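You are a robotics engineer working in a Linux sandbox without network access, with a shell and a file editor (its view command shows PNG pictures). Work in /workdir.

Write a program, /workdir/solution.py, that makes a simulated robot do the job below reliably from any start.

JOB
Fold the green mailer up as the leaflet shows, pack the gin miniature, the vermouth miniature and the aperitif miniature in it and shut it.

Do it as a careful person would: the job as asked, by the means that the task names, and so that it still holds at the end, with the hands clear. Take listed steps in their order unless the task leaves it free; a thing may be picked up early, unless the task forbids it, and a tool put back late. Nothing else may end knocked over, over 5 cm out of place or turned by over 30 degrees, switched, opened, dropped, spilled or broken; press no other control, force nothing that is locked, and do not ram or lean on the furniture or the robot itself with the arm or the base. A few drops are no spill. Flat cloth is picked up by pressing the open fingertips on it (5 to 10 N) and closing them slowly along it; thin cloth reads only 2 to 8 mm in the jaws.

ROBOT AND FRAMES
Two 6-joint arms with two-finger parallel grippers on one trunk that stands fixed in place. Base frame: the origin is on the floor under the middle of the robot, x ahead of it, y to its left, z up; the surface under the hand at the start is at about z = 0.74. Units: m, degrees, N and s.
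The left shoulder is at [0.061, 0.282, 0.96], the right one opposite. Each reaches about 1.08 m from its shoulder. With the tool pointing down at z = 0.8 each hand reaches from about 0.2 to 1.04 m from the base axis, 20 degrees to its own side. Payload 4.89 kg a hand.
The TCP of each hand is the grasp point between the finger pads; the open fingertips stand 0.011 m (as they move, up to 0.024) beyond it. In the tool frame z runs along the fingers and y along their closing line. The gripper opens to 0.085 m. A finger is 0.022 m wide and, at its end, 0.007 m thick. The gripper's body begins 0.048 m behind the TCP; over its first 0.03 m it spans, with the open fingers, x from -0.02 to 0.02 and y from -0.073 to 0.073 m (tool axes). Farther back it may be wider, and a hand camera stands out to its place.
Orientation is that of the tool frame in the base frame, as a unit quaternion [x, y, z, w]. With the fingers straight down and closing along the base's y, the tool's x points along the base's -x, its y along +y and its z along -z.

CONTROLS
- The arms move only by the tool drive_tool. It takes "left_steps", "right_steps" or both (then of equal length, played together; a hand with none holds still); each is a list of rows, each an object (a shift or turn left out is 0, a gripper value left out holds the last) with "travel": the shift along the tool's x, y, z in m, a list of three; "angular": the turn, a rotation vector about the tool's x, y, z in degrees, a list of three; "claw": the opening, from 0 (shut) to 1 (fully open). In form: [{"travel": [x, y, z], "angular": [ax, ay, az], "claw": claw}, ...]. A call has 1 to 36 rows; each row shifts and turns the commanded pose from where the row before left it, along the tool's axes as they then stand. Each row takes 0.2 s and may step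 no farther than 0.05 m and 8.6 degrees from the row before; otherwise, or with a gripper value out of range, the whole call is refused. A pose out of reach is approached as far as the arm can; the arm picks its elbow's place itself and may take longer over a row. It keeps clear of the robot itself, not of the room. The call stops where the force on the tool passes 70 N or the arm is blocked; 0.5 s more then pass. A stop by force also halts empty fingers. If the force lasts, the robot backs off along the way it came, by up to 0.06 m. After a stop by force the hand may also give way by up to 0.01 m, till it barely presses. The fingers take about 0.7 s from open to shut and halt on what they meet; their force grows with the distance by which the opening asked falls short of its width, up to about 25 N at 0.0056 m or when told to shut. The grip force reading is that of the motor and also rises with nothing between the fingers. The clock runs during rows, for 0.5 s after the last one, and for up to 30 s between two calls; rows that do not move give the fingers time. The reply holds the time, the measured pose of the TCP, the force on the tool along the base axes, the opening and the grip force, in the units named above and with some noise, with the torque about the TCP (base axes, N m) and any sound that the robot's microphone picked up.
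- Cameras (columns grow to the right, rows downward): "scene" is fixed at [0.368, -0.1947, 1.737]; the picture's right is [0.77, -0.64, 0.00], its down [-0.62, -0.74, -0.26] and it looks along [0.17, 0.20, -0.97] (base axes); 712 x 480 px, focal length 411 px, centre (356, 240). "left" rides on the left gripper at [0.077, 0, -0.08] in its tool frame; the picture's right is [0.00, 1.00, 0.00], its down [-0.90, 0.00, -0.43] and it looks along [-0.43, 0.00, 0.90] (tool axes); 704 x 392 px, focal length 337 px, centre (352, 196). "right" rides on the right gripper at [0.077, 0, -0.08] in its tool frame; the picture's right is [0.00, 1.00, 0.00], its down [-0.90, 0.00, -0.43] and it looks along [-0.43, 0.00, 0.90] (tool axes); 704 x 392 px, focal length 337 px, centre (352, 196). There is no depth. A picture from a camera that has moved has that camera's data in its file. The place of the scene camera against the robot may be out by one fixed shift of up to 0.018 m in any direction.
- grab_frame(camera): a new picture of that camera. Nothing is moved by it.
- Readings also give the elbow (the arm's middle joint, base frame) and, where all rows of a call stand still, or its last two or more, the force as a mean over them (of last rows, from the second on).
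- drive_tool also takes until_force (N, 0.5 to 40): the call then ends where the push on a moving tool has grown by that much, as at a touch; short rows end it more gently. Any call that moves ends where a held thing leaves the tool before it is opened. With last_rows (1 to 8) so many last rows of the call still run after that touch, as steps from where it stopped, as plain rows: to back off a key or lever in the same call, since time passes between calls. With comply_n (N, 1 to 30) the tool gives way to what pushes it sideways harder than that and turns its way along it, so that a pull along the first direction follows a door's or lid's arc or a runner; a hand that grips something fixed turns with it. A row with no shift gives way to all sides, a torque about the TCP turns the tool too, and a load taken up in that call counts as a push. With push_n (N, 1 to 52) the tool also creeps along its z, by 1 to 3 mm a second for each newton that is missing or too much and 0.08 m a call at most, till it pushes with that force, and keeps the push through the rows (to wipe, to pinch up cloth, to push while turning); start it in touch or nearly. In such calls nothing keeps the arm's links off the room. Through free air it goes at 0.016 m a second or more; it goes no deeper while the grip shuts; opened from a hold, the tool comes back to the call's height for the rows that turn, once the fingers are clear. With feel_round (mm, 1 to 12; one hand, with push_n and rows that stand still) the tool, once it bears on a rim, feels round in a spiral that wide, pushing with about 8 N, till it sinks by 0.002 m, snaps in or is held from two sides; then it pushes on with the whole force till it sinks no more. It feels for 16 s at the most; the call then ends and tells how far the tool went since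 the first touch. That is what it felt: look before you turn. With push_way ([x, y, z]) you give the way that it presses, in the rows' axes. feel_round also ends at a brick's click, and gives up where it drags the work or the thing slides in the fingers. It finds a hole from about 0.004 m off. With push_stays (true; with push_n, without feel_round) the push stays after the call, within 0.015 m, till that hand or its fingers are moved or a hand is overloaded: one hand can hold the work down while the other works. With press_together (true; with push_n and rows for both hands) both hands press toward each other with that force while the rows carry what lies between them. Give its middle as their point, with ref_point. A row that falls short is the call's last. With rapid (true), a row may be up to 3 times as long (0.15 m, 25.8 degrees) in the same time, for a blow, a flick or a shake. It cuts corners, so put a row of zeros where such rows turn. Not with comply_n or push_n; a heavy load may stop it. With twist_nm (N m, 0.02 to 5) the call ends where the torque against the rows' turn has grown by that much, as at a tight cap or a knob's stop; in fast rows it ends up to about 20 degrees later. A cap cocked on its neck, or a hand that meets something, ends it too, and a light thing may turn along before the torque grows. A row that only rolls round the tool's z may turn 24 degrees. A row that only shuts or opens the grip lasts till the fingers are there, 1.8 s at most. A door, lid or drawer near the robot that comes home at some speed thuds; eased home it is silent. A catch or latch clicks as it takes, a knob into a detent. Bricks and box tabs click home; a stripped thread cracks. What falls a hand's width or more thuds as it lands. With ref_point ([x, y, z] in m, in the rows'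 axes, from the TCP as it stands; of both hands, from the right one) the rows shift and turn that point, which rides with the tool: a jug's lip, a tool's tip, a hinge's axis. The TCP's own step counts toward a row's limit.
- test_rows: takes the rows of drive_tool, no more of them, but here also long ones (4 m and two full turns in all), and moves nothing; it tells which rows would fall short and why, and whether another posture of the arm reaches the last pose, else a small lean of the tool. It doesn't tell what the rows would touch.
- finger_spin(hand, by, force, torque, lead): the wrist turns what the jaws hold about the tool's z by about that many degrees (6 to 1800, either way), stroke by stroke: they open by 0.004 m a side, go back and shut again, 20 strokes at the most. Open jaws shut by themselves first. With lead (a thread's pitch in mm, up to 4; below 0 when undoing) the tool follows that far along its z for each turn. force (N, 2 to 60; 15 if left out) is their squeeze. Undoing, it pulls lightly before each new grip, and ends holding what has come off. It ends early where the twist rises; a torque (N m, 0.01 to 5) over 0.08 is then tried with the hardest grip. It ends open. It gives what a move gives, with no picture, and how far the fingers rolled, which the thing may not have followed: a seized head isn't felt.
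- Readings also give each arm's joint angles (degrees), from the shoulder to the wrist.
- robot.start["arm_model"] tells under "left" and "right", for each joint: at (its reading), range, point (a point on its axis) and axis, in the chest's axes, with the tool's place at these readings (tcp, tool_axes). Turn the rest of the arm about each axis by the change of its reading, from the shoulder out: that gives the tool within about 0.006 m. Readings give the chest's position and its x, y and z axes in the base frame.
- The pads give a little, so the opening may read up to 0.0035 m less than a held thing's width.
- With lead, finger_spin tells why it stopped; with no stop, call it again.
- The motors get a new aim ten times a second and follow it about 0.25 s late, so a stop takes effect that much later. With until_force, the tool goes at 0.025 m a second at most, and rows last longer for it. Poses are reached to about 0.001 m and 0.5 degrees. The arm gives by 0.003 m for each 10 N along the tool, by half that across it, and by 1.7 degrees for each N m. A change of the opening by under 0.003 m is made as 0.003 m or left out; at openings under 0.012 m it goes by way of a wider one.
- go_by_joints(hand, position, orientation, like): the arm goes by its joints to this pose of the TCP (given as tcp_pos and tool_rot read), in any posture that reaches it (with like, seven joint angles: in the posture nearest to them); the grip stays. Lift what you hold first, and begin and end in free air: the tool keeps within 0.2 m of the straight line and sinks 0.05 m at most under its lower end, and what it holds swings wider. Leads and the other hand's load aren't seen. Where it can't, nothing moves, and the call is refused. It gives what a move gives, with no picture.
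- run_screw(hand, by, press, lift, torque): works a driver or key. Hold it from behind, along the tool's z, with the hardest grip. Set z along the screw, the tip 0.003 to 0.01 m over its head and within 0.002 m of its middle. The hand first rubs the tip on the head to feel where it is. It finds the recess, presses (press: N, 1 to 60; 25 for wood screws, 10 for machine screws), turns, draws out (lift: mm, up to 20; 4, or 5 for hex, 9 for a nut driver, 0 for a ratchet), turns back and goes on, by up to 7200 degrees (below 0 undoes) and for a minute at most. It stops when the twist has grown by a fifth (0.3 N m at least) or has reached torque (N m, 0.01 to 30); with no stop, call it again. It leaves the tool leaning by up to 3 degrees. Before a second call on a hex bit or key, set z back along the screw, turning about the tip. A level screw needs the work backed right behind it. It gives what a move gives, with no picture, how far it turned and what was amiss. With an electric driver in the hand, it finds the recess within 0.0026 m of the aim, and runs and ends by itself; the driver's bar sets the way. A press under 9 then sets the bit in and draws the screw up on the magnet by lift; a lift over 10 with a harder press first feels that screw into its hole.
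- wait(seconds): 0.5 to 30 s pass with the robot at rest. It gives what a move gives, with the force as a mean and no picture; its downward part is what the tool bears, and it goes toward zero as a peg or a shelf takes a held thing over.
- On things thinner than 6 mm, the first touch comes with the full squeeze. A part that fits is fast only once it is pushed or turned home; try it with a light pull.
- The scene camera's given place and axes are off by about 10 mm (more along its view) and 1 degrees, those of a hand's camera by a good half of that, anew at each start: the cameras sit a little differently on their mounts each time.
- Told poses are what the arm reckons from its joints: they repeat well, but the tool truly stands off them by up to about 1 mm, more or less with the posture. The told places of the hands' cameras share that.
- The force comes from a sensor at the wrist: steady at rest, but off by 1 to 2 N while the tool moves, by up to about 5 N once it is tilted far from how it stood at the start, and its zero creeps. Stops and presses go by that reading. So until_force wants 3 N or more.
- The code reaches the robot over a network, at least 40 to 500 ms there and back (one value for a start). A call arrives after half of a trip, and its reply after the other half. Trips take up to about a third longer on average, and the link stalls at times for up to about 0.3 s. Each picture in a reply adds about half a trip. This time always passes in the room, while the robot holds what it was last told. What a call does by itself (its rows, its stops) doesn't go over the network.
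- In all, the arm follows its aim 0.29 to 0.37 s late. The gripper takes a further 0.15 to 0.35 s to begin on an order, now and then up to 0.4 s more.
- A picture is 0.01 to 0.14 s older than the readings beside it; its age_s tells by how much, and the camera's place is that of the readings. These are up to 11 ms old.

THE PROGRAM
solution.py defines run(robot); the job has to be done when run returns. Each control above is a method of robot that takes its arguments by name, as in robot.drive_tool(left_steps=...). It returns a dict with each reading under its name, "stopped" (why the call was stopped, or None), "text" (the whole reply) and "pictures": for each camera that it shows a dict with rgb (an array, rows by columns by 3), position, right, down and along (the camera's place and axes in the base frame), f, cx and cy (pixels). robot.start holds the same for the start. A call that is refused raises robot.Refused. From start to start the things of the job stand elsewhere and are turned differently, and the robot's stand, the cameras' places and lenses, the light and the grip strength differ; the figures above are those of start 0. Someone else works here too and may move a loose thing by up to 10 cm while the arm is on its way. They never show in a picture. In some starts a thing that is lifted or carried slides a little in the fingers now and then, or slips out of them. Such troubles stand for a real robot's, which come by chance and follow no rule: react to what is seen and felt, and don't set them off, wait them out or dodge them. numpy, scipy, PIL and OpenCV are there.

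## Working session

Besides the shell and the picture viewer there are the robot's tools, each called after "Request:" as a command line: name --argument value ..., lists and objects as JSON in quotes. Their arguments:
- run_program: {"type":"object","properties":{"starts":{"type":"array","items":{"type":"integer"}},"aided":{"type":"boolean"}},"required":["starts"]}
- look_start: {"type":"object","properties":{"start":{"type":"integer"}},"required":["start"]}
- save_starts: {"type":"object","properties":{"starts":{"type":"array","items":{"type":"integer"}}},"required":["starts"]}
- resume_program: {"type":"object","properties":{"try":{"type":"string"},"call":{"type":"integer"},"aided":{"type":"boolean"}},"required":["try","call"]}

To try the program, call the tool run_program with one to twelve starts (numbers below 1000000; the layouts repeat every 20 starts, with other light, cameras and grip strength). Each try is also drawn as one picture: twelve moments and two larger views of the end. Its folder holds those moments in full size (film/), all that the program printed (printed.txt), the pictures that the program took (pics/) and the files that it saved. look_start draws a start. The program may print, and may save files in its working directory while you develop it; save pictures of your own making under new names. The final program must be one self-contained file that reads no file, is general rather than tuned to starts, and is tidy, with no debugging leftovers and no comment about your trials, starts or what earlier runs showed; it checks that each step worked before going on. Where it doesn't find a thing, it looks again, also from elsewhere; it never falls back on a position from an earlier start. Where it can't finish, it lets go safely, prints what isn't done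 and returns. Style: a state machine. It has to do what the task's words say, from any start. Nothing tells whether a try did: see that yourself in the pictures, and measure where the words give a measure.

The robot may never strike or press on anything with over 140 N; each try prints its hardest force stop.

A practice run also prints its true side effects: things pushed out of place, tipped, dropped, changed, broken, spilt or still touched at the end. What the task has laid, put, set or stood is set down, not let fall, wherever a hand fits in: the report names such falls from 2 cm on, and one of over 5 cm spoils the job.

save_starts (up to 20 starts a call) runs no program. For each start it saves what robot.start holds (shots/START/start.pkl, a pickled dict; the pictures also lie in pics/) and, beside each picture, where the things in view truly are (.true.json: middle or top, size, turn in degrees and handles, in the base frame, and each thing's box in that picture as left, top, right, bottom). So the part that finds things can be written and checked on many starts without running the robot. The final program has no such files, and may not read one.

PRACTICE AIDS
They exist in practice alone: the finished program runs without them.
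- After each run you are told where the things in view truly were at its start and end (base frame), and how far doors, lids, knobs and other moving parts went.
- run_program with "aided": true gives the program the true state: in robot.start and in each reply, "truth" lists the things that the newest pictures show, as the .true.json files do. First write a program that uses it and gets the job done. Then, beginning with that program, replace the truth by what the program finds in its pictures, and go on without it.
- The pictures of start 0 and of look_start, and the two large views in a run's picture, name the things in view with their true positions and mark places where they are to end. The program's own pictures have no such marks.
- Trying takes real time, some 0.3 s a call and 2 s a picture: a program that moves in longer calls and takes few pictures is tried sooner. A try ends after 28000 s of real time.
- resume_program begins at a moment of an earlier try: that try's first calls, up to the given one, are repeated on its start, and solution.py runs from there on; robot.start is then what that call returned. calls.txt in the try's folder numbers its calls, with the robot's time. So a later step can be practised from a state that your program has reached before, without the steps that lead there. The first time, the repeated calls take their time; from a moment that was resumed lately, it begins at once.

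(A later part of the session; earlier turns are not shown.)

```bash
cd /workdir; cat src/a_core.py src/g_hands.py
```

```text
"""Fold the green mailer, pack the three miniatures in it and shut it.

Lengths are in mm, angles in degrees, heights from the table top.  In the mailer's frame x runs
along its long side, y points from the front wall to the lid, and the origin lies under the middle
of its floor.  Side +1 is the right hand's, side -1 the left hand's.
"""
import re
from collections import Counter, namedtuple
from contextlib import suppress

import cv2
import numpy as np
from scipy.spatial.transform import Rotation

TABLE = 740.0
FULL_GAP = 85.2
STIFFNESS = 2.7  # N for each mm that an arm gives
HAND = {1: "right", -1: "left"}
SIDES = (1, -1)


class Setback(Exception):
    """A step did not go as planned; the hands back off and the robot looks again."""


class Defeat(Exception):
    """A step has failed too often."""


# ---------------------------------------------------------------- geometry

def sind(angle):
    return np.sin(np.radians(angle))


def cosd(angle):
    return np.cos(np.radians(angle))


def ray(angle):
    return np.array([cosd(angle), sind(angle)])


def bearing(vector):
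    return np.degrees(np.arctan2(vector[1], vector[0]))


def wrap(angle):
    return (angle + 180) % 360 - 180


def turn(x=0.0, y=0.0, z=0.0):
    """The matrix of a rotation vector."""
    return cv2.Rodrigues(np.radians([x, y, z]))[0]


def finger_reach(gap):
    """How far the fingertips stand beyond the TCP at this opening."""
    return np.sqrt(57.5 ** 2 - (gap / 2 - 5.7) ** 2) - 33


def hand_axes(yaw, lean_x=0.0, lean_y=0.0):
    """Fingers down with the camera on -y, then yawed, then the wrist leant toward +x and +y."""
    down = np.array([[0, -1, 0], [-1, 0, 0], [0, 0, -1.0]])
    return turn(x=-lean_y) @ turn(y=lean_x) @ turn(z=yaw) @ down


Way = namedtuple("Way", "tip axes gap")  # a hand's fingertip middle, tool axes and opening


class Frame:
    """A place on the table.  With side -1 the ways made in it are mirrored in x."""

    def __init__(self, x, y, yaw, side=1):
        self.xy, self.yaw, self.side = np.array([x, y], float), float(yaw), side
        self.origin, self.axes = np.array([x, y, TABLE]), turn(z=yaw)

    def mirror(self, side):
        return Frame(*self.xy, self.yaw, side)

    def shifted(self, x=0.0, y=0.0, yaw=0.0):
        return Frame(*self.to_base([x, y, 0])[:2], self.yaw + yaw, self.side)

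    def to_base(self, points):
        return (np.asarray(points, float) * [self.side, 1, 1]) @ self.axes.T + self.origin

    def to_local(self, points):
        return (np.asarray(points, float) - self.origin) @ self.axes * [self.side, 1, 1]

    def way(self, x, y, z, yaw=0.0, lean_x=0.0, lean_y=0.0, gap=0.0):
        axes = self.axes @ hand_axes(self.side * yaw, self.side * lean_x, lean_y)
        return Way(self.to_base([x, y, z]), axes, gap)


def raised(way, height):
    return way._replace(tip=way.tip + [0, 0, height])


# ---------------------------------------------------------------- arms

class Arms:
    """Drives the fingertips along lists of ways and keeps the latest readings."""

    DOWN = np.diag([-1.0, 1.0, -1.0])

    def __init__(self, robot):
        self.robot = robot
        self.reply = robot.wait(seconds=0.5)
        self.heard = ""
        self.laden = False
        self.aim = {}
        for side in SIDES:
            gap = min(1000 * self.reading(side, "gripper_width"), FULL_GAP)
            self.aim[side] = Way(None, None, float(gap))
            self.sync(side)

    def reading(self, side, name):
        return np.array(self.reply[f"{HAND[side]}_{name}"], float)

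    def gap(self, side):
        return float(1000 * self.reading(side, "gripper_width"))

    def force(self, side):
        return self.reading(side, "wrist_force")

    def measured(self, side):
        axes = Rotation.from_quat(self.reading(side, "tool_rot")).as_matrix()
        gap = self.aim[side].gap
        return Way(1000 * self.reading(side, "tcp_pos") + axes[:, 2] * finger_reach(gap), axes, gap)

    def sync(self, *sides):
        """Count further moves from where these hands are read to be; they must be free."""
        for side in sides:
            self.aim[side] = self.measured(side)

    def level(self, side, force, height=0.0):
        """Count heights anew, given that this hand presses with force on something of this height."""
        if force > 1:
            way = self.aim[side]
            self.aim[side] = raised(way, TABLE + height - force / STIFFNESS - way.tip[2])

    @staticmethod
    def azimuth(side, way):
        """The direction of the arm's plane; the wrist rolls up to 175 degrees either way of it."""
        wrist = (way.tip - 260 * way.axes[:, 2])[:2] - [60, -420 * side]
        return bearing(wrist) - side * np.degrees(np.arcsin(134 / max(np.hypot(*wrist), 135)))

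    def split(self, side, way):
        """A way's orientation as a tilt and a roll that lies within the wrist's range."""
        axis = np.cross([0, 0, -1.0], way.axes[:, 2])
        tilt = axis / max(np.linalg.norm(axis), 1e-9) * np.degrees(np.arccos(np.clip(-way.axes[2, 2], -1, 1)))
        roll = bearing((turn(*-tilt) @ way.axes @ self.DOWN)[:, 0])
        middle = self.azimuth(side, way)
        return np.array([tilt[0], tilt[1], middle + wrap(roll - middle)])

    def roll(self, side, way):
        return self.split(side, way)[2] - self.azimuth(side, way)

    def plan(self, paths, step):
        """The rows of drive_tool for these paths, and for each row the index of the way it leads to."""
        rows, indices = {side: [] for side in paths}, []
        for index in range(max(map(len, paths.values()))):
            legs, count = {}, 1
            for side, path in paths.items():
                start, end = self.aim[side], path[min(index, len(path) - 1)]
                here, there = (way.tip - way.axes[:, 2] * finger_reach(way.gap) for way in (start, end))
                first, last = self.split(side, start), self.split(side, end)
                swing = np.hypot(*(last - first)[:2]) + abs(last[2] - first[2])
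                count = max(count, int(np.ceil(max(np.linalg.norm(there - here) / step, swing / 8) - 1e-3)))
                legs[side] = (start.axes, (there - here) / 1000, first, last, end)
            indices += [index] * count
            for side, (axes, shift, first, last, end) in legs.items():
                for tilt_x, tilt_y, roll in np.linspace(first, last, count + 1)[1:]:
                    after = turn(tilt_x, tilt_y) @ turn(z=roll) @ self.DOWN
                    rows[side].append({"travel": (axes.T @ shift / count).tolist(),
                                       "angular": Rotation.from_matrix(axes.T @ after).as_rotvec(True).tolist(),
                                       "claw": end.gap / FULL_GAP})
                    axes = after
                self.aim[side] = end
        return rows, indices

    def move(self, paths, step=45, settle=0, touch=None):
        """Follow {side: ways}.  With touch (N), stop at contact and tell whether there was one."""
        rows, indices = self.plan(paths, step)
        rows = {side: steps + [{}] * settle for side, steps in rows.items()}
        options = {"until_force": touch} if touch else {}
        for first in range(0, len(indices) + settle, 36):
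            batch = {f"{HAND[side]}_steps": steps[first:first + 36] for side, steps in rows.items()}
            self.reply = self.robot.drive_tool(**batch, **options)
            self.heard += "".join(line for line in self.reply["text"].splitlines() if "heard" in line)
            trouble = self.reply["stopped"] or "".join(re.findall(".*out of reach.*", self.reply["text"]))
            if not trouble:
                continue
            ends = dict(self.aim)
            self.sync(*SIDES)
            if touch and "as was asked" in trouble:
                return True
            if "held thing left" not in trouble or self.laden:
                raise Setback(trouble)
            row = first + int((re.findall(r"row (\d+)", trouble) or [36])[0]) - 1  # only card has slid from the pads
            index = indices[min(row, len(indices) - 1)]
            rest = {side: paths.get(side, [])[index:] or [ends[side]] for side in SIDES}
            return self.move(rest, step, settle, touch)
        return False

    def wait(self, seconds):
        self.reply = self.robot.wait(seconds=seconds)


# ---------------------------------------------------------------- folding

SETTING_TIME = 10  # s that a crease is held, so that the card takes a set


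class Folder:
    """The hands' moves on the mailer.  One hand works, the other one holds; side tells which."""

    def __init__(self, robot):
        self.arms, self.eyes = Arms(robot), Eyes(robot)
        self.mailer = None
        self.side = 1
        self.doubted = np.zeros(2)  # where the mailer was last thought to have moved from

    def go(self, hand=(), other=(), frame=None, **options):
        """Move the working hand and the other one along poses in the mailer's frame."""
        frame = (frame or self.mailer.frame).mirror(self.side)
        paths = {side: [frame.way(*pose) for pose in poses]
                 for side, poses in ((self.side, hand), (-self.side, other)) if len(poses)}
        return self.arms.move(paths, **options)

    def both(self, frame, *poses):
        self.arms.move({side: [frame.mirror(side).way(*pose) for pose in poses] for side in SIDES}, settle=1)

    def confirm(self):
        """Just before touching the mailer, see that it still lies where it was."""
        view, = self.eyes.look("scene")
        seen, share = self.eyes.refine([view], self.mailer, {})
        card, table = view.cover(self.mailer)
        moved = np.linalg.norm(seen.frame.xy - self.mailer.frame.xy) > 7 or (share < 0.5 and table > 0.18 * card)
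        if moved and np.linalg.norm(self.mailer.frame.xy - self.doubted) > 3:
            self.doubted = self.mailer.frame.xy
            raise Setback("the mailer may have been moved")

    def note(self, tag):
        pass

    def stand_by(self, side):
        """Take a hand that is clear of the mailer out to its own side."""
        way = self.arms.aim[side]
        self.arms.move({side: [raised(way, max(TABLE + 260 - way.tip[2], 0)),
                               Frame(420, 0, SQUARE, side).way(520, 0, 290, 60, 0, 0, way.gap)]})

    def let_go(self):
        """Open the fingers if they are on card, and draw first the working hand and then the other away."""
        pending = [self.side, -self.side]
        for side in pending * 2:
            with suppress(Setback):
                way = self.arms.aim[side]
                if side in pending and way.tip[2] < TABLE + 130:
                    if 2 < self.arms.gap(side) < 55:
                        way = way._replace(gap=55.0)
                        self.arms.move({side: [way]}, settle=4)
                    way = raised(way, np.clip(self.arms.force(side)[2] / 2, 0, 15))
                    back = way.axes[:, 2] * np.clip(TABLE + 130 - way.tip[2], 0, 70)
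                    self.arms.move({side: [way, way._replace(tip=way.tip - back)]}, step=15)
                if side in pending:
                    self.stand_by(side)
                    pending.remove(side)
        self.arms.wait(0.5)
        self.arms.sync(*SIDES)

    def lift_edge(self, pose_at, force, angles):
        """Bear on the card's edge and lift it by friction along pose_at(depth, angle); gives the depth."""
        arms, frame = self.arms, self.mailer.frame.mirror(self.side)
        inward = frame.way(*pose_at(1, 0)).tip - frame.way(*pose_at(0, 0)).tip
        self.go([pose_at(-6, 2)], step=8, settle=3)
        zero = arms.force(self.side)
        self.go([pose_at(-6, -0.8)], step=3, settle=3)
        arms.level(self.side, (arms.force(self.side) - zero)[2])
        depth = 0.5
        while True:
            self.go([pose_at(depth, 0)], step=3, settle=3)
            push = arms.force(self.side) - zero
            missing = force + push @ inward + 0.7 * max(push[2], 0)  # less the table's friction
            self.note('bear %.1f missing %.1f' % (depth, missing))
            if missing < 0.7:
                break
            depth += np.clip(missing / 2.2, 0.6, 2.5)
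            if depth > 12:
                raise Setback("the card's edge was not felt")
        for stage, step in (((2, 4), 3), ((7,), 3), (angles, 6)):
            self.go([pose_at(depth, angle) for angle in stage], step=step, settle=3)
            push = arms.force(self.side) - zero
            self.note('lifted %.1f' % np.linalg.norm(push))
            if np.linalg.norm(push) < 1.3:
                raise Setback("the card's edge slipped off the finger")
            if stage is not angles:
                depth += np.clip((force + push @ inward) / 2.5, -1, 1.5)
        return depth

    def hold(self, x, y, height, *stance):
        """Press the card down with the other hand, whose fingertip meets it at this height."""
        self.go(other=[(x, y, height + 10, *stance)], settle=3)
        zero = self.arms.force(-self.side)[2]
        self.go(other=[(x, y, height - 4.5, *stance)], step=5, settle=3)
        force = self.arms.force(-self.side)[2] - zero
        if not 2 < force < 30:
            raise Setback("the holding finger did not meet the card where it should")
        self.arms.level(-self.side, force, height)
        self.go(other=[(x, y, height - 8.5, *stance)], step=2)

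    def hold_floor(self):
        self.go(other=[floor_pose(110)], settle=1)
        self.confirm()
        self.hold(*floor_pose(4))

    def leave_floor(self):
        self.go(other=[floor_pose(110)])

    def hold_back(self):
        self.go([(22, -135, 100, 0, 0, 1)], [(22, 80, 100, 0, -20, 15)], settle=1)
        self.confirm()
        self.go([(22, -160, 12, 0, 0, 1)], [(22, 80, 15, 0, -20, 15)], step=25)
        self.hold(22, 77, 5.2, 0, -20, 15)

    def lift_front(self, force):
        """Lift the front edge, which sets the back crease: the front then stays off the table."""
        def at_edge(depth, angle):
            radius = 183 - depth + 0.06 * angle
            return 22, 48 - radius * cosd(angle), radius * sind(angle) - 0.2, 0, 0, 1

        depth = self.lift_edge(at_edge, force, (14, 20, 27, 37))
        self.go([at_edge(depth + 1, 25), at_edge(depth + 1, 20), at_edge(depth - 4, 15), at_edge(depth - 14, 15)], step=8)

    def raise_front(self):
        """From under the lifted front, press the floor flat and raise the front wall."""
        self.go([(22, -150, 12, 0, 0, -30), (22, -112, 12, 0, 0, -30)], step=10)
        self.go(other=[(22, 80, 30, 0, -20, 15), (0, 0, 35, -90, -30), (0, 0, 0, -90, -30)], step=8, settle=2)
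        self.note('floor down')
        self.go([front_pose(angle, 22, np.clip(angle - 115, -30, 0)) for angle in range(30, 101, 10)], step=10, settle=2)
        self.go([front_pose(angle, 22, -30) for angle in (80, 60, 45)] + [(32, -135, 80, 0, 0, -30)], step=15)
        self.note('front')

    def raise_back(self):
        """Raise the back wall and the lid from under the tuck flap."""
        self.go([(200, -50, 150, 45, 30), (200, 230, 100, 90, 40), (120, 259, 30, 90, 40)])
        self.go([(110, 259, 14, 90, 40), lid_lift_pose(10)], step=10)
        self.go([lid_lift_pose(angle) for angle in (15, 20, 30, 40, 50, 60, 70, 80, 92)], step=20, settle=2)
        self.go([lid_lift_pose(angle) for angle in (70, 50, 35)] + [(150, 240, 130, 90, 40)], step=25)
        self.go([(220, 100, 220, 90, 30)], [(-20, -15, 100, -90, -30)])

    def hold_side(self):
        self.go([(200, 0, 260, 90, 20)], [(-148, 0, 100, -90, -30)], settle=1)
        self.confirm()
        self.hold(-148, 0, 7.6, -90, -30)

    def leave_side(self):
        self.go(other=[(-170, 0, 100, -90, -30)])

    def crease_back(self, far):
        """Fold the back wall far forward, so that it stays upright when it springs back."""
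        first = np.clip(self.mailer["back"] - 7, 15, 75)
        _, y, z, *stance = lid_lift_pose(first)
        self.go([(200, y, z + 60, *stance), (140, y + 8, z + 15, *stance)])
        self.go([lid_lift_pose(angle) for angle in np.linspace(first, 92, 8)], step=20)
        self.go([back_pose(96, 50, 35)] + [back_pose(angle, -20, 20) for angle in (105, 115, 125)], step=25)
        inward = [back_pose(angle, -20, 20, length) for angle, length in ((130, 160), (135, 100), (140, 80))]
        self.go(inward, step=15)
        self.go([back_pose(angle, -20, 20, 80) for angle in (146, far)], step=3)
        self.arms.wait(SETTING_TIME)
        self.note('back')
        self.go([inward[2], inward[0]]
                + [back_pose(angle, -20, 20) for angle in (120, 100, 80, 70)] + [(150, 160, 280, 90, 20)], step=25)

    def crease_front(self, far):
        def pose(angle):
            return front_pose(angle, -25, np.clip(angle - 95, -30, 0), 8)

        self.go([(220, 30, 230, 45, 20), (100, -130, 150, 0, 8, -20), (-25, -140, 70, 0, 8, -30), pose(35)])
        self.go([pose(angle) for angle in range(50, 141, 10)], step=10)
        self.go([pose(146), pose(far)], step=3)
        self.arms.wait(SETTING_TIME)
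        self.note('front')
        self.go([pose(angle) for angle in range(140, 60, -20)] + [(-25, -110, 100, 0, 8, -15)], step=15)
        self.go([(120, -110, 160, 30, 20, -15)])

    def crease_ear(self, way):
        yaw = 90 if way > 0 else 0
        stance = ear_pose(way, -50)[3:]
        self.go([(200, 60 * way, 130, yaw, 25), (190, 140 * way, 110, *stance), (125, 140 * way, 30, *stance),
                 (112, 125 * way, 15, *stance)])
        self.go([ear_pose(way, angle) for angle in (*range(-45, 151, 15), 160, 166)], step=10, settle=2)
        self.note('ear')
        self.go([ear_pose(way, 150), ear_pose(way, 130, 40), ear_pose(way, 120, 80), (150, -20, 110, yaw, 25, -10)], step=15)

    def square_back(self):
        self.go([(200, 120, 280, 90, 25), (50, 170, 260, 90, 25), back_pose(68, 50, 25)])
        self.go([back_pose(angle, 50, 25) for angle in (80, 88, 93)], step=15, settle=2)
        self.go([back_pose(70, 50, 25), (200, 120, 260, 90, 25)], step=30)

    def square_front(self):
        self.go([(150, -80, 150, 0, 5, -10), (60, -110, 80, 0, 10, -20), front_pose(60, 60, -20, 10)])
        self.go([front_pose(angle, 60, -20, 10) for angle in (75, 85, 90)], step=6, settle=2)
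        self.go([front_pose(60, 60, -20, 10), (100, -110, 100, 0, 10, -20), (220, -50, 120, 45, 10, -10)], step=30)

    def lift_side(self, force):
        """Lift the side's edge a little, take it again further up the finger and bend the side up."""
        def at_edge(depth, angle, below=0):
            radius = np.interp(angle, [8, 15, 25, 45], [134.6, 133.1, 129.6, 123.1]) - depth
            return 104.4 + radius * cosd(angle), 0, radius * sind(angle) - 0.2 - below, 90

        self.go([(250, 0, 110, 90), (250, 0, 12, 90)])
        depth = self.lift_edge(at_edge, force, (10, 13))
        self.arms.wait(2)
        self.note('first')
        self.go([at_edge(depth - 1, 7), at_edge(depth - 3, 4), at_edge(depth - 7, 3), at_edge(depth - 7, 0.5)], step=5, settle=2)
        self.note('let go')
        self.go([at_edge(depth, 0.5)] + [at_edge(depth, angle, 4) for angle in (4, 8, 15, 20, 25, 35, 45)], step=6)
        self.note('second')
        self.go([(225, 0, 55, 90), (255, 0, 40, 90), (255, 0, 110, 90)], step=15)
        self.note('left')

    def roll_side(self):
        """Raise the outer wall and roll the inner one over the ears."""
        def over(angle, gap=70):
            x, z = over_wall(angle, 50, 3)
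            return roll_pose(x + 7, z, gap, slant=min(angle / 75 - 1.4, 1))

        self.go([(260, 0, 110, 0, 35), (260, 0, 30, 0, 35), (250, 0, 7, 0, 35)])
        self.go([(225, 0, 7, 0, 35)] + [side_pose(angle) for angle in range(15, 96, 10)], step=12, settle=2)
        self.go([over(105, 0), over(120, 20), over(135, 50), over(150), over(165), over(180)], step=8)
        self.go([roll_pose(*over_wall(angle, radius, 4.8), gap)
                 for angle, radius, gap in ((195, 48, 70), (210, 50, 70), (225, 54, 65), (238, 58, 55))], step=6, settle=2)
        self.note('rolled')

    def catch_side(self):
        """Roll a side that has sprung half open: one finger raises the outer wall, the other leads the inner one."""
        outer = min(self.mailer["outer", self.side], 90)
        self.go([(220, 0, 150, 0, 30, -8, 56), astride_pose(outer, 115, 12)], settle=2)
        self.go([astride_pose(outer, 80, 8), astride_pose(outer, 54, 6)], step=8, settle=1)
        self.note('astride')
        self.go([astride_pose(outer + share * (90 - outer), 52, 2, share) for share in np.linspace(0, 1, 7)], step=5, settle=1)
        self.note('raised')
        self.go([roll_pose(*over_wall(angle, radius, 4.8), gap)
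                 for angle, radius, gap in ((210, 50, 54), (225, 54, 51), (238, 58, 46))], step=6, settle=2)
        self.note('rolled')

    def pinch_side(self):
        """Pinch the inner wall's tabs over their slots, then ease the grip and press them in with the palm."""
        self.arms.heard = ""
        self.go([roll_pose(60, 14, 44)], [floor_pose(-1.5)], step=4, settle=2)
        for pad in ((64, 13, 35), (68, 13, 28), (72, 14, 24), (76, 15, 20), (80, 16, 16)):
            self.go([roll_pose(*pad)], step=4, settle=3)
            self.note('pinch')
        for drag in (9, 6, 3):
            for pad in ((84, 17, 12), (90, 18, 0), (90, drag, 0), (85.5, -2, 12)):
                self.go([roll_pose(*pad)], step=3, settle=4)
                self.note('pinched')
                if self.arms.gap(self.side) < 5:
                    raise Setback("the side's walls are not between the fingers")
            if self.arms.heard.count("click") >= 2:
                break
        self.go([roll_pose(84, 10, 14), roll_pose(70, 15, 40), roll_pose(60, 15, 60)], step=4, settle=2)
        self.note('pinched')
        self.go([roll_pose(60, 100, 60, slant=0.3)], step=15)

    def crease_wing(self):
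        self.go([(260, 20, 150, 0, 20, 15)], [(-70, -65, 130, -90, -20), (-35, -60, 82, -90, -20)], settle=1)
        self.confirm()
        self.go(other=[(-35, -60, 63, -90, -20)], step=5)
        self.go([(220, 110, 120, 0, 20, 30), wing_pose(-25)])
        self.go([wing_pose(angle) for angle in (*range(0, 151, 15), 160, 170, 180)], step=10, settle=2)
        self.note('wing')
        self.go([wing_pose(angle) for angle in (160, 140, 120, 100, 85, 70)] + [(190, 30, 130, 0, 35)], step=20)
        self.go(other=[(-35, -60, 80, -90, -20), (-70, -90, 130, -90, -20)])

    def shut_lid(self):
        """Lower the lid, bend the tuck flap over the front wall, lead its edge inside and press it home."""
        front, rear = (90, 15, -40), (90, 20, 20)
        self.go([(150, -120, 130, 45, 15, -20)], [(-200, 60, 280, 0, -10), (-20, 100, 270, 0, -10, 10)], settle=1)
        self.confirm()
        self.go([(-15, -100, 70, *front), (-15, -65, 56, *front)], [tuck_pose(97, 0, 40, 10)])
        self.go(other=[tuck_pose(opening, 0, 40, 10) for opening in (90, 80, 70, 60, 52, 45)], step=15, settle=2)
        self.note('45')
        self.go([(40, -110, 50, *front), (100, -105, 60, 90, 12, -20), (210, -60, 80, 90, 12), (250, 60, 100, 90, 20, 10)])
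        self.go(other=[tuck_pose(opening, 0, 42) for opening in (35, 25, 15, 8, 2)], step=15, settle=2)
        self.note('down')
        self.go([(180, 120, 80, *rear), (-17, 110, 60, *rear), (-17, 66, 30, *rear)])
        self.go(other=[tuck_pose(2, 15, 45), tuck_pose(2, 30, 48), tuck_pose(2, 43, 50)], step=8, settle=2)
        self.note('bent')
        self.go(other=[tuck_pose(2, 42, 58), tuck_edge_pose(-110, 33, 3), tuck_edge_pose(-110, 27)], step=5, settle=2)
        for edge in ((-102, 30), (-94, 38), (-80, 52), (-68, 71, -5), (-64, 75, -8), (-52, 77, -12), (-52, 65, -12)):
            self.go(other=[tuck_edge_pose(*edge)], step=5, settle=2)
        self.note('edge in')
        self.go([(-10, 110, 60, *rear), (60, 100, 170, *rear), lid_pose(58)])
        self.go([lid_pose(opening) for opening in (40, 30, 20)], step=8, settle=2)
        self.note('20')
        self.go(other=[tuck_edge_pose(-56, 76, -12), tuck_edge_pose(-90, 85, -12), (-150, -120, 130, 0, -15, -10)], step=15)
        self.press_lid()

    def press_lid(self):
        self.go([lid_pose(12), lid_pose(6)], step=8, settle=2)
        self.go([lid_pose(-6)], step=4, settle=3, touch=20)
        self.note('pressed')
        self.go([lid_pose(20), (150, 0, 150, 90, 22)], step=10)
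```

```bash
cd /workdir; cat src/h_carry.py src/f_poses.py src/x_dev.py src/z_debug.py
```

```text
# ---------------------------------------------------------------- moving things about

Grip = namedtuple("Grip", "turn y lean x")  # against the miniature's frame; x is where it is lowered in
GRIPS = {"gin": Grip(180, 12, -20, 22), "vermouth": Grip(180, 12, -20, -22), "aperitif": Grip(0, -34, 0, 0)}
WIDE, TIGHT, LOOSE = 78.0, 34.0, 50.0  # openings round a miniature


class Packer(Folder):
    """The hands' moves that slide the blank and carry the miniatures."""

    def __init__(self, robot):
        super().__init__(robot)
        self.bottles = {}  # the frames of the miniatures on the table
        self.source = None  # where the miniature in the hand was taken

    def cage(self, frames, sense, front):
        """Ways for two fingertips in opposite notches of the blank, which take it along these frames."""
        def seated(frame, x, y, yaw):
            inside = frame.to_base([x, y, 0])[0] - front
            return frame.way(x, y, np.interp(inside, [-40, -25, 4, 14], [-6, 0.3, 0.3, -0.1]), yaw)

        seats = notches(sense)
        line = np.subtract(*frames[0].to_base(seats))
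        if not -100 <= sense * wrap(bearing(line) - SQUARE) < 80:
            seats, line = seats[::-1], -line
        spare = min(85 - sense * wrap(bearing(line) - SQUARE), 120)
        frames = [frame for frame in frames if abs(frame.yaw - frames[0].yaw) <= spare]
        paths = {}
        for side, (x, y, _) in zip(SIDES, seats):
            for yaw in -90 * np.sign(x) * np.array([1, -1]):
                paths[side] = [seated(frame, x, y, yaw) for frame in frames]
                if all(abs(self.arms.roll(side, way)) < 160 for way in paths[side]):
                    break
        return paths

    def push_blank(self, frames, sense, front):
        paths = self.cage(frames, sense, front)
        frame = frames[0]
        beside = {}
        for side, path in paths.items():
            away = np.sign(frame.to_local(path[0].tip)) * [5, 5, 0]
            beside[side] = path[0]._replace(tip=path[0].tip + frame.axes @ away)
        self.arms.move({side: [raised(way, 100), raised(way, 70)] for side, way in beside.items()}, settle=1)
        self.confirm()
        self.arms.move({side: [raised(way, 10)] for side, way in beside.items()})
        self.arms.move({side: [way, paths[side][0]] for side, way in beside.items()}, step=5)
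        self.note('caged')
        self.arms.move(paths, step=9, settle=2)
        self.note('pushed')
        self.arms.move({side: [raised(path[-1], 80)] for side, path in paths.items()})

    def grip_frame(self, name, frame, pose):
        """The frame in which the hand takes a miniature, turned a little if the wrist can't roll so far."""
        frame = frame.shifted(yaw=GRIPS[name].turn)
        roll = self.arms.roll(self.side, frame.way(*pose))
        return frame.shifted(yaw=np.clip(roll, -170, 170) - roll)

    def pick(self, name, y, lean, height):
        """Come down over a miniature, look at it closely, grip it and lift it to this height."""
        for hover in ((max(height + 20, 100), 55), (55,), (55,)):
            expected = self.bottles[name]
            grip = self.grip_frame(name, expected, (0, y, 55, 0, 0, lean))
            self.go([(0, y, z, 0, 0, lean, WIDE) for z in hover], frame=grip, settle=2)
            frame = find_bottles(self.eyes.look(HAND[self.side])).get(name)
            if frame is None:
                del self.bottles[name]
                raise Setback(f"the {name} miniature is not under the hand")
            self.bottles[name], off = frame, np.linalg.norm(frame.xy - expected.xy)
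            if off > 30:
                raise Setback(f"the {name} miniature is not where it was")
            if off < 12 and abs(wrap(frame.yaw - expected.yaw)) < 10:
                break
        grip = self.grip_frame(name, frame, (0, y, 55, 0, 0, lean))
        self.go([(0, y, 35, 0, 0, lean, WIDE)], frame=grip, step=20)
        if self.go([(0, y, 8, 0, 0, lean, WIDE)], frame=grip, step=8, touch=10):
            raise Setback(f"the fingers met something beside the {name} miniature")
        self.go([(0, y, 8, 0, 0, lean, TIGHT)], frame=grip, settle=3)
        self.arms.laden = True
        self.source = (grip, 0, y, lean, 0)
        self.go([(0, y, height, 0, 0, lean, TIGHT)], frame=grip, step=25, settle=2)
        self.note('picked ' + name)
        if abs(self.arms.gap(self.side) - 43) > 5:
            raise Setback(f"the {name} miniature is not in the hand")

    def set_down(self, frame, x, y, lean, floor, highest=22):
        """Lower the miniature in the hand till it touches, and open the fingers a little."""
        self.note('carried')
        for step, z, force in ((6, 20, 6), (3, 6.5, 4), (3, 6.5, 7)):
            self.go([(x, y, floor + z, 0, 0, lean, TIGHT)], frame=frame, step=step, touch=force)
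            height = frame.to_local(self.arms.measured(self.side).tip)[2] - floor
            if height < 12:
                break
            if height > 40:
                raise Setback("the miniature met something on its way down")
        self.note('down')
        if height > highest:
            raise Setback("the miniature did not reach the ground")
        self.arms.laden = False
        self.go([(x, y, floor + height + 1, 0, 0, lean, LOOSE)], frame=frame, settle=3)

    def let_go(self):
        """Lay a miniature that is still in the hand back where it was taken, and withdraw the hands."""
        if self.arms.laden and abs(self.arms.gap(self.side) - 43) < 5:
            frame, x, y, lean, _ = self.source
            way = self.arms.aim[self.side]
            height = 95 if np.linalg.norm(way.tip[:2] - frame.xy) > 60 else way.tip[2] - TABLE
            self.arms.move({self.side: [raised(way, TABLE + height - way.tip[2])]}, step=15)
            if abs(self.mailer.frame.to_local(way.tip)[0]) < 150:
                self.go([(150, -50, height, 0, 0, lean, TIGHT), (290, 0, height, 0, 0, lean, TIGHT)], step=35)
            self.go([(x, y, height, 0, 0, lean, TIGHT)], frame=frame, step=35)
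            self.set_down(*self.source)
        self.arms.laden = False
        super().let_go()

    def park(self, name, place, height):
        """Lay a miniature at this place, turned as its packing grip wants it."""
        y = 12 if GRIPS[name].turn else -12
        self.pick(name, y, 0, height)
        frame = Frame(*place, SQUARE)
        self.go([(0, y, height, 0, 0, 0, TIGHT)], frame=frame, step=35)
        self.set_down(frame, 0, y, 0, 0)
        self.bottles[name] = frame.shifted(yaw=GRIPS[name].turn)
        self.go([(0, y, 10, 0, 0, 0, 60), (0, y, 130, 0, 0, 0, 60)], frame=frame, step=30)

    def stow(self, name, crowded):
        """Lay a miniature in the mailer, on another if that is crowded; the first two are then pushed aside."""
        _, y, lean, x = GRIPS[name]
        self.pick(name, y, lean, 95)
        x, y = x * self.side, y + (3 if x else 5)
        self.go([(290, 0, 95, 0, 0, lean, TIGHT)], step=35)
        self.go([(150, -50, 95, 0, 0, lean, TIGHT), (x, y - 15, 95, 0, 0, lean, TIGHT), (x, y, 85, 0, 0, lean, TIGHT)], step=35)
        self.set_down(self.mailer.frame, x, y, lean, 3, 36 if crowded else 22)
        del self.bottles[name]
        if crowded:
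            self.go([(x, y, 80, 0, 0, lean, LOOSE)], step=20)
        elif x:
            way = np.sign(x)

            def pushing(depth, tilt, back=0):
                tip = [way * depth, y, 13] + hand_axes(0, -way * tilt, lean) @ [0, -25 * way, -back]
                return (*tip, 0, -way * tilt, lean, LOOSE)

            self.go([pushing(-3, 10), pushing(5, 20), pushing(18, 28), pushing(30, 30)], step=6, settle=2)
            self.go([pushing(26, 30), pushing(26, 30, 30), (0, 0, 80, 0, 0, lean, LOOSE)], step=20)
        self.go([(0, y - 10 * abs(np.sign(x)), 115, 0, 0, lean, LOOSE)], step=20, settle=1)
        self.note('stowed')
        self.go([(150, -60, 140, 0, 10, -10)])


# ---------------------------------------------------------------- fingertip poses
# A pose is (x, y, z, yaw, lean_x, lean_y, gap) in the mailer's frame, mirrored for the left hand.

def behind_panel(angle, lean, length=65.0, depth=15.0, half=11.0):
    """Where a fingertip pushes a panel that is raised by angle: (inward, up) from its crease.

    The finger, half as thick as half and leaning inward by lean, reaches depth below the panel's edge.
    """
    along, outward = np.array([-cosd(angle), sind(angle)]), np.array([-sind(angle), -cosd(angle)])
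    up, inward = np.array([sind(lean), cosd(lean)]), np.array([cosd(lean), -sind(lean)])
    face = HALF_CARD * outward + [0, HALF_CARD]
    if angle < 90 + lean:
        return face + length * along - depth * up - half * inward
    return face + (length - depth) * along - half * inward


def floor_pose(z):
    """The holding hand over the floor."""
    return -45 - max(z - 15, 0) / 10, -8, z, -90, -10


def front_pose(angle, x, lean, lean_x=0):
    inward, z = behind_panel(angle, lean)
    return x, -59 + inward, z + 0.5, 0, lean_x, lean


def back_pose(angle, x, lean_x, length=239):
    inward, z = behind_panel(angle, 0, length, 25, 8)
    return x, 59 - inward, z + 3, 90, lean_x


def lid_lift_pose(angle):
    """Under the tuck flap's side edge, with the back wall raised by angle."""
    share = np.interp(angle, [10, 40, 90], [0, 0.7, 1])
    y = 59 + 203 * cosd(angle) + np.interp(angle, [10, 60, 110], [0, 10, 14])
    return 76 - 12 * share, y, 203 * sind(angle) - 22 - 8 * share, 90, 40


def flap_pose(angle, crease, way, radius, stance):
    """Behind a flap on an upright crease that is folded toward -y (way 1) or +y (way -1)."""
    outward, axes = np.array([sind(angle), way * cosd(angle), 0]), hand_axes(*stance)
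    stand_off = 11 * abs(outward @ axes[:, 0]) + 7.3 * abs(outward @ axes[:, 1]) + HALF_CARD
    return (*(crease + radius * np.array([cosd(angle), -way * sind(angle), 0]) + stand_off * outward), *stance)


def ear_pose(way, angle, z=13):
    if way > 0:
        stances, z = ([90, 90, 90, 60, 60, 60], [45, 45, 45, 32, 32, 10], [15, 15, 0, -18, -22, -30]), z + 2
    else:
        stances = [0] * 6, [0, 0, 22, 30, 20, 8], [-15, -15, -15, -5, 5, 8]
    stance = [np.interp(angle, [-55, 0, 45, 90, 135, 170], row) for row in stances]
    return flap_pose(angle, [90, 59 * way, z], way, 44, stance)


def wing_pose(angle):
    stances = [0, 0, 0, 20, 30, 10, 0], [20, 30, 42, 45, 35, 25, 15], [30, 28, 15, 0, -22, -33, -35]
    stance = [np.interp(angle, [0, 30, 60, 90, 120, 150, 170], row) for row in stances]
    return flap_pose(angle, [82, 60.5, 108], 1, 38, stance)


def side_pose(angle):
    """Behind the side's three panels while they rise as one."""
    lean = np.interp(angle, [30, 90], [30, 0])
    radius = np.interp(angle, [15, 35, 65, 95], [135, 123, 123, 135])
    x, z = [93.4, HALF_CARD] + radius * ray(angle) - 22 * ray(90 - lean) + 12 * ray(-lean)
    return x, 0, z, 0, lean, -8


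def roll_pose(x, z, gap=70, lean=0, slant=1.0):
    """The inner finger's lowest corner at (x, z); at full slant the palm can bear on the wall's top."""
    x, z = [x, z + 5 * slant] + gap / 2 * ray(-lean)
    return x, 26 * slant, z, 0, lean, -8 - 24 * slant, gap


def astride_pose(angle, length, clearance, slant=0.0, gap=56):
    """The outer fingertip behind the outer wall, which is raised by angle, the other one over the inner wall."""
    lean = min(90 - angle, 42)
    outer_tip = [93.4, HALF_CARD] + length * ray(angle) + (HALF_CARD + clearance) * ray(angle - 90)
    return roll_pose(*(outer_tip - gap * ray(-lean)), gap, lean, slant)


def over_wall(angle, radius, stand_off):
    """(x, z) behind the inner wall as it turns about the wall's top."""
    return [90, 66.5] + radius * ray(angle) + stand_off * ray(angle - 90)


def on_lid(opening, distance, bend=0.0, beyond=0.0):
    """(y, z) on the outside of the lid, or beyond it on the tuck flap, with the lid open by opening."""
    tuck = opening - bend
    return ([59, 66.5] + distance * ray(180 - opening) + beyond * ray(180 - tuck)
            + HALF_CARD * ray(90 - tuck))


def tuck_pose(opening, bend, beyond, lean=5):
    """On the tuck flap's outer face."""
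    y, z = on_lid(opening, 114.7, bend, beyond) + 11 * np.sign(ray(-lean) @ ray(90 - opening + bend)) * ray(-lean)
    return -20, y, z, 0, -12, lean


def tuck_edge_pose(y, z, lean=0):
    """The finger's rear face at y, against the tuck flap's edge."""
    return -20, y - 11 * cosd(lean), z + 11 * sind(lean), 0, -12, lean


def lid_pose(opening):
    y, z = on_lid(opening, 92)
    return 40, y + 7, z, 90, 22, 15

import base64, zlib
class Spy:
    def __init__(s, robot): s.r = robot; s.T = {}; s.pics = {}; s.Refused = robot.Refused; s.start = robot.start; s.n = 0
    def __getattr__(s, name):
        def call(**k):
            r = getattr(s.r, name)(**k); s.T.update(truth_of(r)); s.n += 1
            if name == 'grab_frame': s.pics[k['camera']] = r['pictures'][k['camera']]
            return r
        return call
def freeze(v):
    if isinstance(v, Frame): return ('#F', *v.xy, v.yaw)
    if isinstance(v, Mailer): return ('#M', freeze(v.frame), v.angles)
    if isinstance(v, Room): return ('#R', v.__dict__)
    if type(v) is dict: return {k: freeze(x) for k, x in v.items()}
    if type(v) is tuple: return tuple(map(freeze, v))
    return v
def thaw(v):
    if type(v) is dict: return {k: thaw(x) for k, x in v.items()}
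    if type(v) is tuple and v and isinstance(v[0], str):
        if v[0] == '#F': return Frame(*v[1:])
        if v[0] == '#M': return Mailer(thaw(v[1]), v[2])
        if v[0] == '#R': r = Room.__new__(Room); r.__dict__ = v[1]; return r
    if type(v) is tuple: return tuple(map(thaw, v))
    return v
class Dev(Job):
    def __init__(s, robot):
        s.spy = Spy(robot); super().__init__(s.spy); s.sets = []; s.seen = {}; s.saved = {}; s.state = getattr(s, 'state', 'survey')
        if RESUME:
            d = thaw(pickle.loads(zlib.decompress(base64.b64decode(RESUME)))); s.eyes.errors, s.eyes.wood, n, *aim = d.pop('_'); s.spy.n += n; s.arms.aim.update({k: Way(*w) for a in aim for k, w in a.items()}); s.__dict__.update(d)
    def save(s):
        s.saved[s.spy.n] = zlib.compress(pickle.dumps(freeze({**{k: v for k, v in s.__dict__.items() if k not in ('spy', 'arms', 'eyes', 'sets', 'saved', 'robot', 'views')}, '_': (s.eyes.errors, s.eyes.wood, s.spy.n, {k: tuple(w) for k, w in s.arms.aim.items()})})))
        pickle.dump(s.saved, open('saved.pkl', 'wb'))
    def changes(s):
        A = true_angles(s.spy.T); D = {n: a for n, a in A.items() if abs(a - s.seen.get(n, 0)) > 1.5}; s.seen.update(D); return angles_text(D)
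    def note(s, tag, force=0):
        if not s.mailer: return
        F = s.mailer.frame.mirror(s.side); A = s.arms
        if force or not QUIET: log('  #%d %s' % (s.spy.n, tag), ' | '.join(f"{HAND[k][0]} {f3(F.to_local(A.measured(k).tip))} F {f3(A.force(k) @ F.axes * [s.side, 1, 1])}" + (f" w{A.gap(k):.0f}" if A.gap(k) > 1 else '') for k in (s.side, -s.side)), s.changes(), A.heard if tag in ('pinched', 'pressed') else '')
    def dump(s, tag):
        s.sets.append({'tag': tag, 'n': s.spy.n, 'pics': dict(s.spy.pics), 'truth': dict(s.spy.T), 'errors': dict(s.eyes.errors), 'wood': s.eyes.wood, 'frame': (*s.mailer.frame.xy, s.mailer.frame.yaw), 'angles': s.mailer.angles, 'outcomes': s.outcomes, 'packed': list(s.packed)})
        pickle.dump(s.sets.pop(), open('sets.pkl', 'ab'))
    def shot(s, c, tag=''):
        s.k = getattr(s, 'k', 0) + 1; im = s.spy.grab_frame(camera=c)['pictures'][c]['rgb'][:, :, ::-1].copy()
        cv2.putText(im, f'{s.k} {tag}', (5, 20), 0, 0.6, (0, 255, 255), 2); cv2.imwrite(f's{s.k:02d}.png', im)
    def inbox(s):
        out = []
        for n in BOTTLES:
            t = s.spy.T.get(n + ' miniature')
            if t:
                p = s.mailer.frame.to_local(1000 * np.array(t['centre']))
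                if abs(p[0]) < 120 and abs(p[1]) < 90: out.append('%s %.0f,%.0f,%.0f/%.0f' % (n[0], *p, wrap(t['yaw'] - s.mailer.frame.yaw)))
        return ' '.join(out)
    def confirm(s):
        try: super().confirm()
        except Setback: s.dump('confirm'); raise
    def locate(s, views):
        s.dump(s.stage); before = s.mailer; moved = {n for o in s.outcomes for n in o}
        ok = super().locate(views); m = s.mailer; T = s.spy.T
        line = '#%d %s%s %.0f,%.0f,%.0f ' % (s.spy.n, s.stage, '' if ok else ' POOR', *m.frame.xy, m.frame.yaw) + angles_text({n: a for n, a in m.angles.items() if abs(a - before[n]) > 2.5})
        if 'green mailer' in T:
            F = true_frame(T); d = F.to_local(m.frame.origin); line += ' || err %.1f,%.1f,%.1f ' % (*d[:2], wrap(m.frame.yaw - F.yaw)) + s.changes() + ' ' + (s.inbox() if s.stage == 'pack' else '')
        log(line, s.arms.heard if s.stage == 'sides' else '')
        return ok
    def count_bottles(s, views):
        before = dict(s.bottles), dict(s.packed); super().count_bottles(views)
        out = ['%s->%.0f,%.0f,%.0f' % (n, *f.xy, f.yaw) for n, f in s.bottles.items() if n not in before[0] or np.linalg.norm(f.xy - before[0][n].xy) > 10]
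        out += ['%s in %.0f,%.0f/%.0f' % (n, *s.mailer.frame.to_local(f.origin)[:2], wrap(f.yaw - s.mailer.frame.yaw)) for n, f in s.packed.items() if n not in before[1]]
        if out: log('   ', *out)
def run(robot):
    global print
    print = log
    J = Dev(robot)
    try:
        if 'experiment' in globals(): return experiment(J)
        while J.state != 'done':
            J.save()
            if J.state == 'recover': J.note('at', 1)
            J.state = J.step(J.state)
    except Defeat as e: log('DEFEAT', e); J.let_go()
    except Exception as e: log('CRASH', repr(e), [(f.name, f.lineno) for f in traceback.extract_tb(e.__traceback__)])
    log('END', J.state, 't=%.0f' % J.arms.reply['clock'], dict(J.attempts) if J.state != 'done' else {k: v for k, v in J.attempts.items() if v > 1})


# ======================================================= development only
import pickle, time, traceback
_log = open("log.txt", "w")
def log(*a):
    _log.write(' '.join(map(str, a)) + '\n'); _log.flush()
def f3(v): return ','.join('%.1f' % x for x in v)
def truth_of(reply):
    return {t['name']: t for t in reply.get('truth', [])}
def true_frame(T, name='green mailer'):
    t = T[name]; return Frame(t['centre'][0] * 1000, t['centre'][1] * 1000, t['yaw'])
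TN = {'front wall': 'front', 'back wall': 'back', 'lid': 'lid', 'tuck flap': 'tuck'}
for _s, _n in ((1, 'right '), (-1, 'left ')):
    TN.update({_n + a: (b, _s) for a, b in (('front ear', 'front ear'), ('back ear', 'back ear'), ('lid wing', 'wing'), ('outer wall', 'outer'), ('wall top', 'top'), ('inner wall', 'inner'))})
def short(n): return 'tilt' if n == 'floor' else n[0].upper() if isinstance(n, str) else ('r' if n[1] > 0 else 'l') + ''.join(w[0] for w in n[0].split()).upper()
def true_angles(T): return {TN[n[13:]]: t['now'] for n, t in T.items() if n[13:] in TN and 'now' in t}
def angles_text(A): return ' '.join('%s=%.0f' % (short(n), a) for n, a in sorted(A.items(), key=lambda k: short(k[0])))
```

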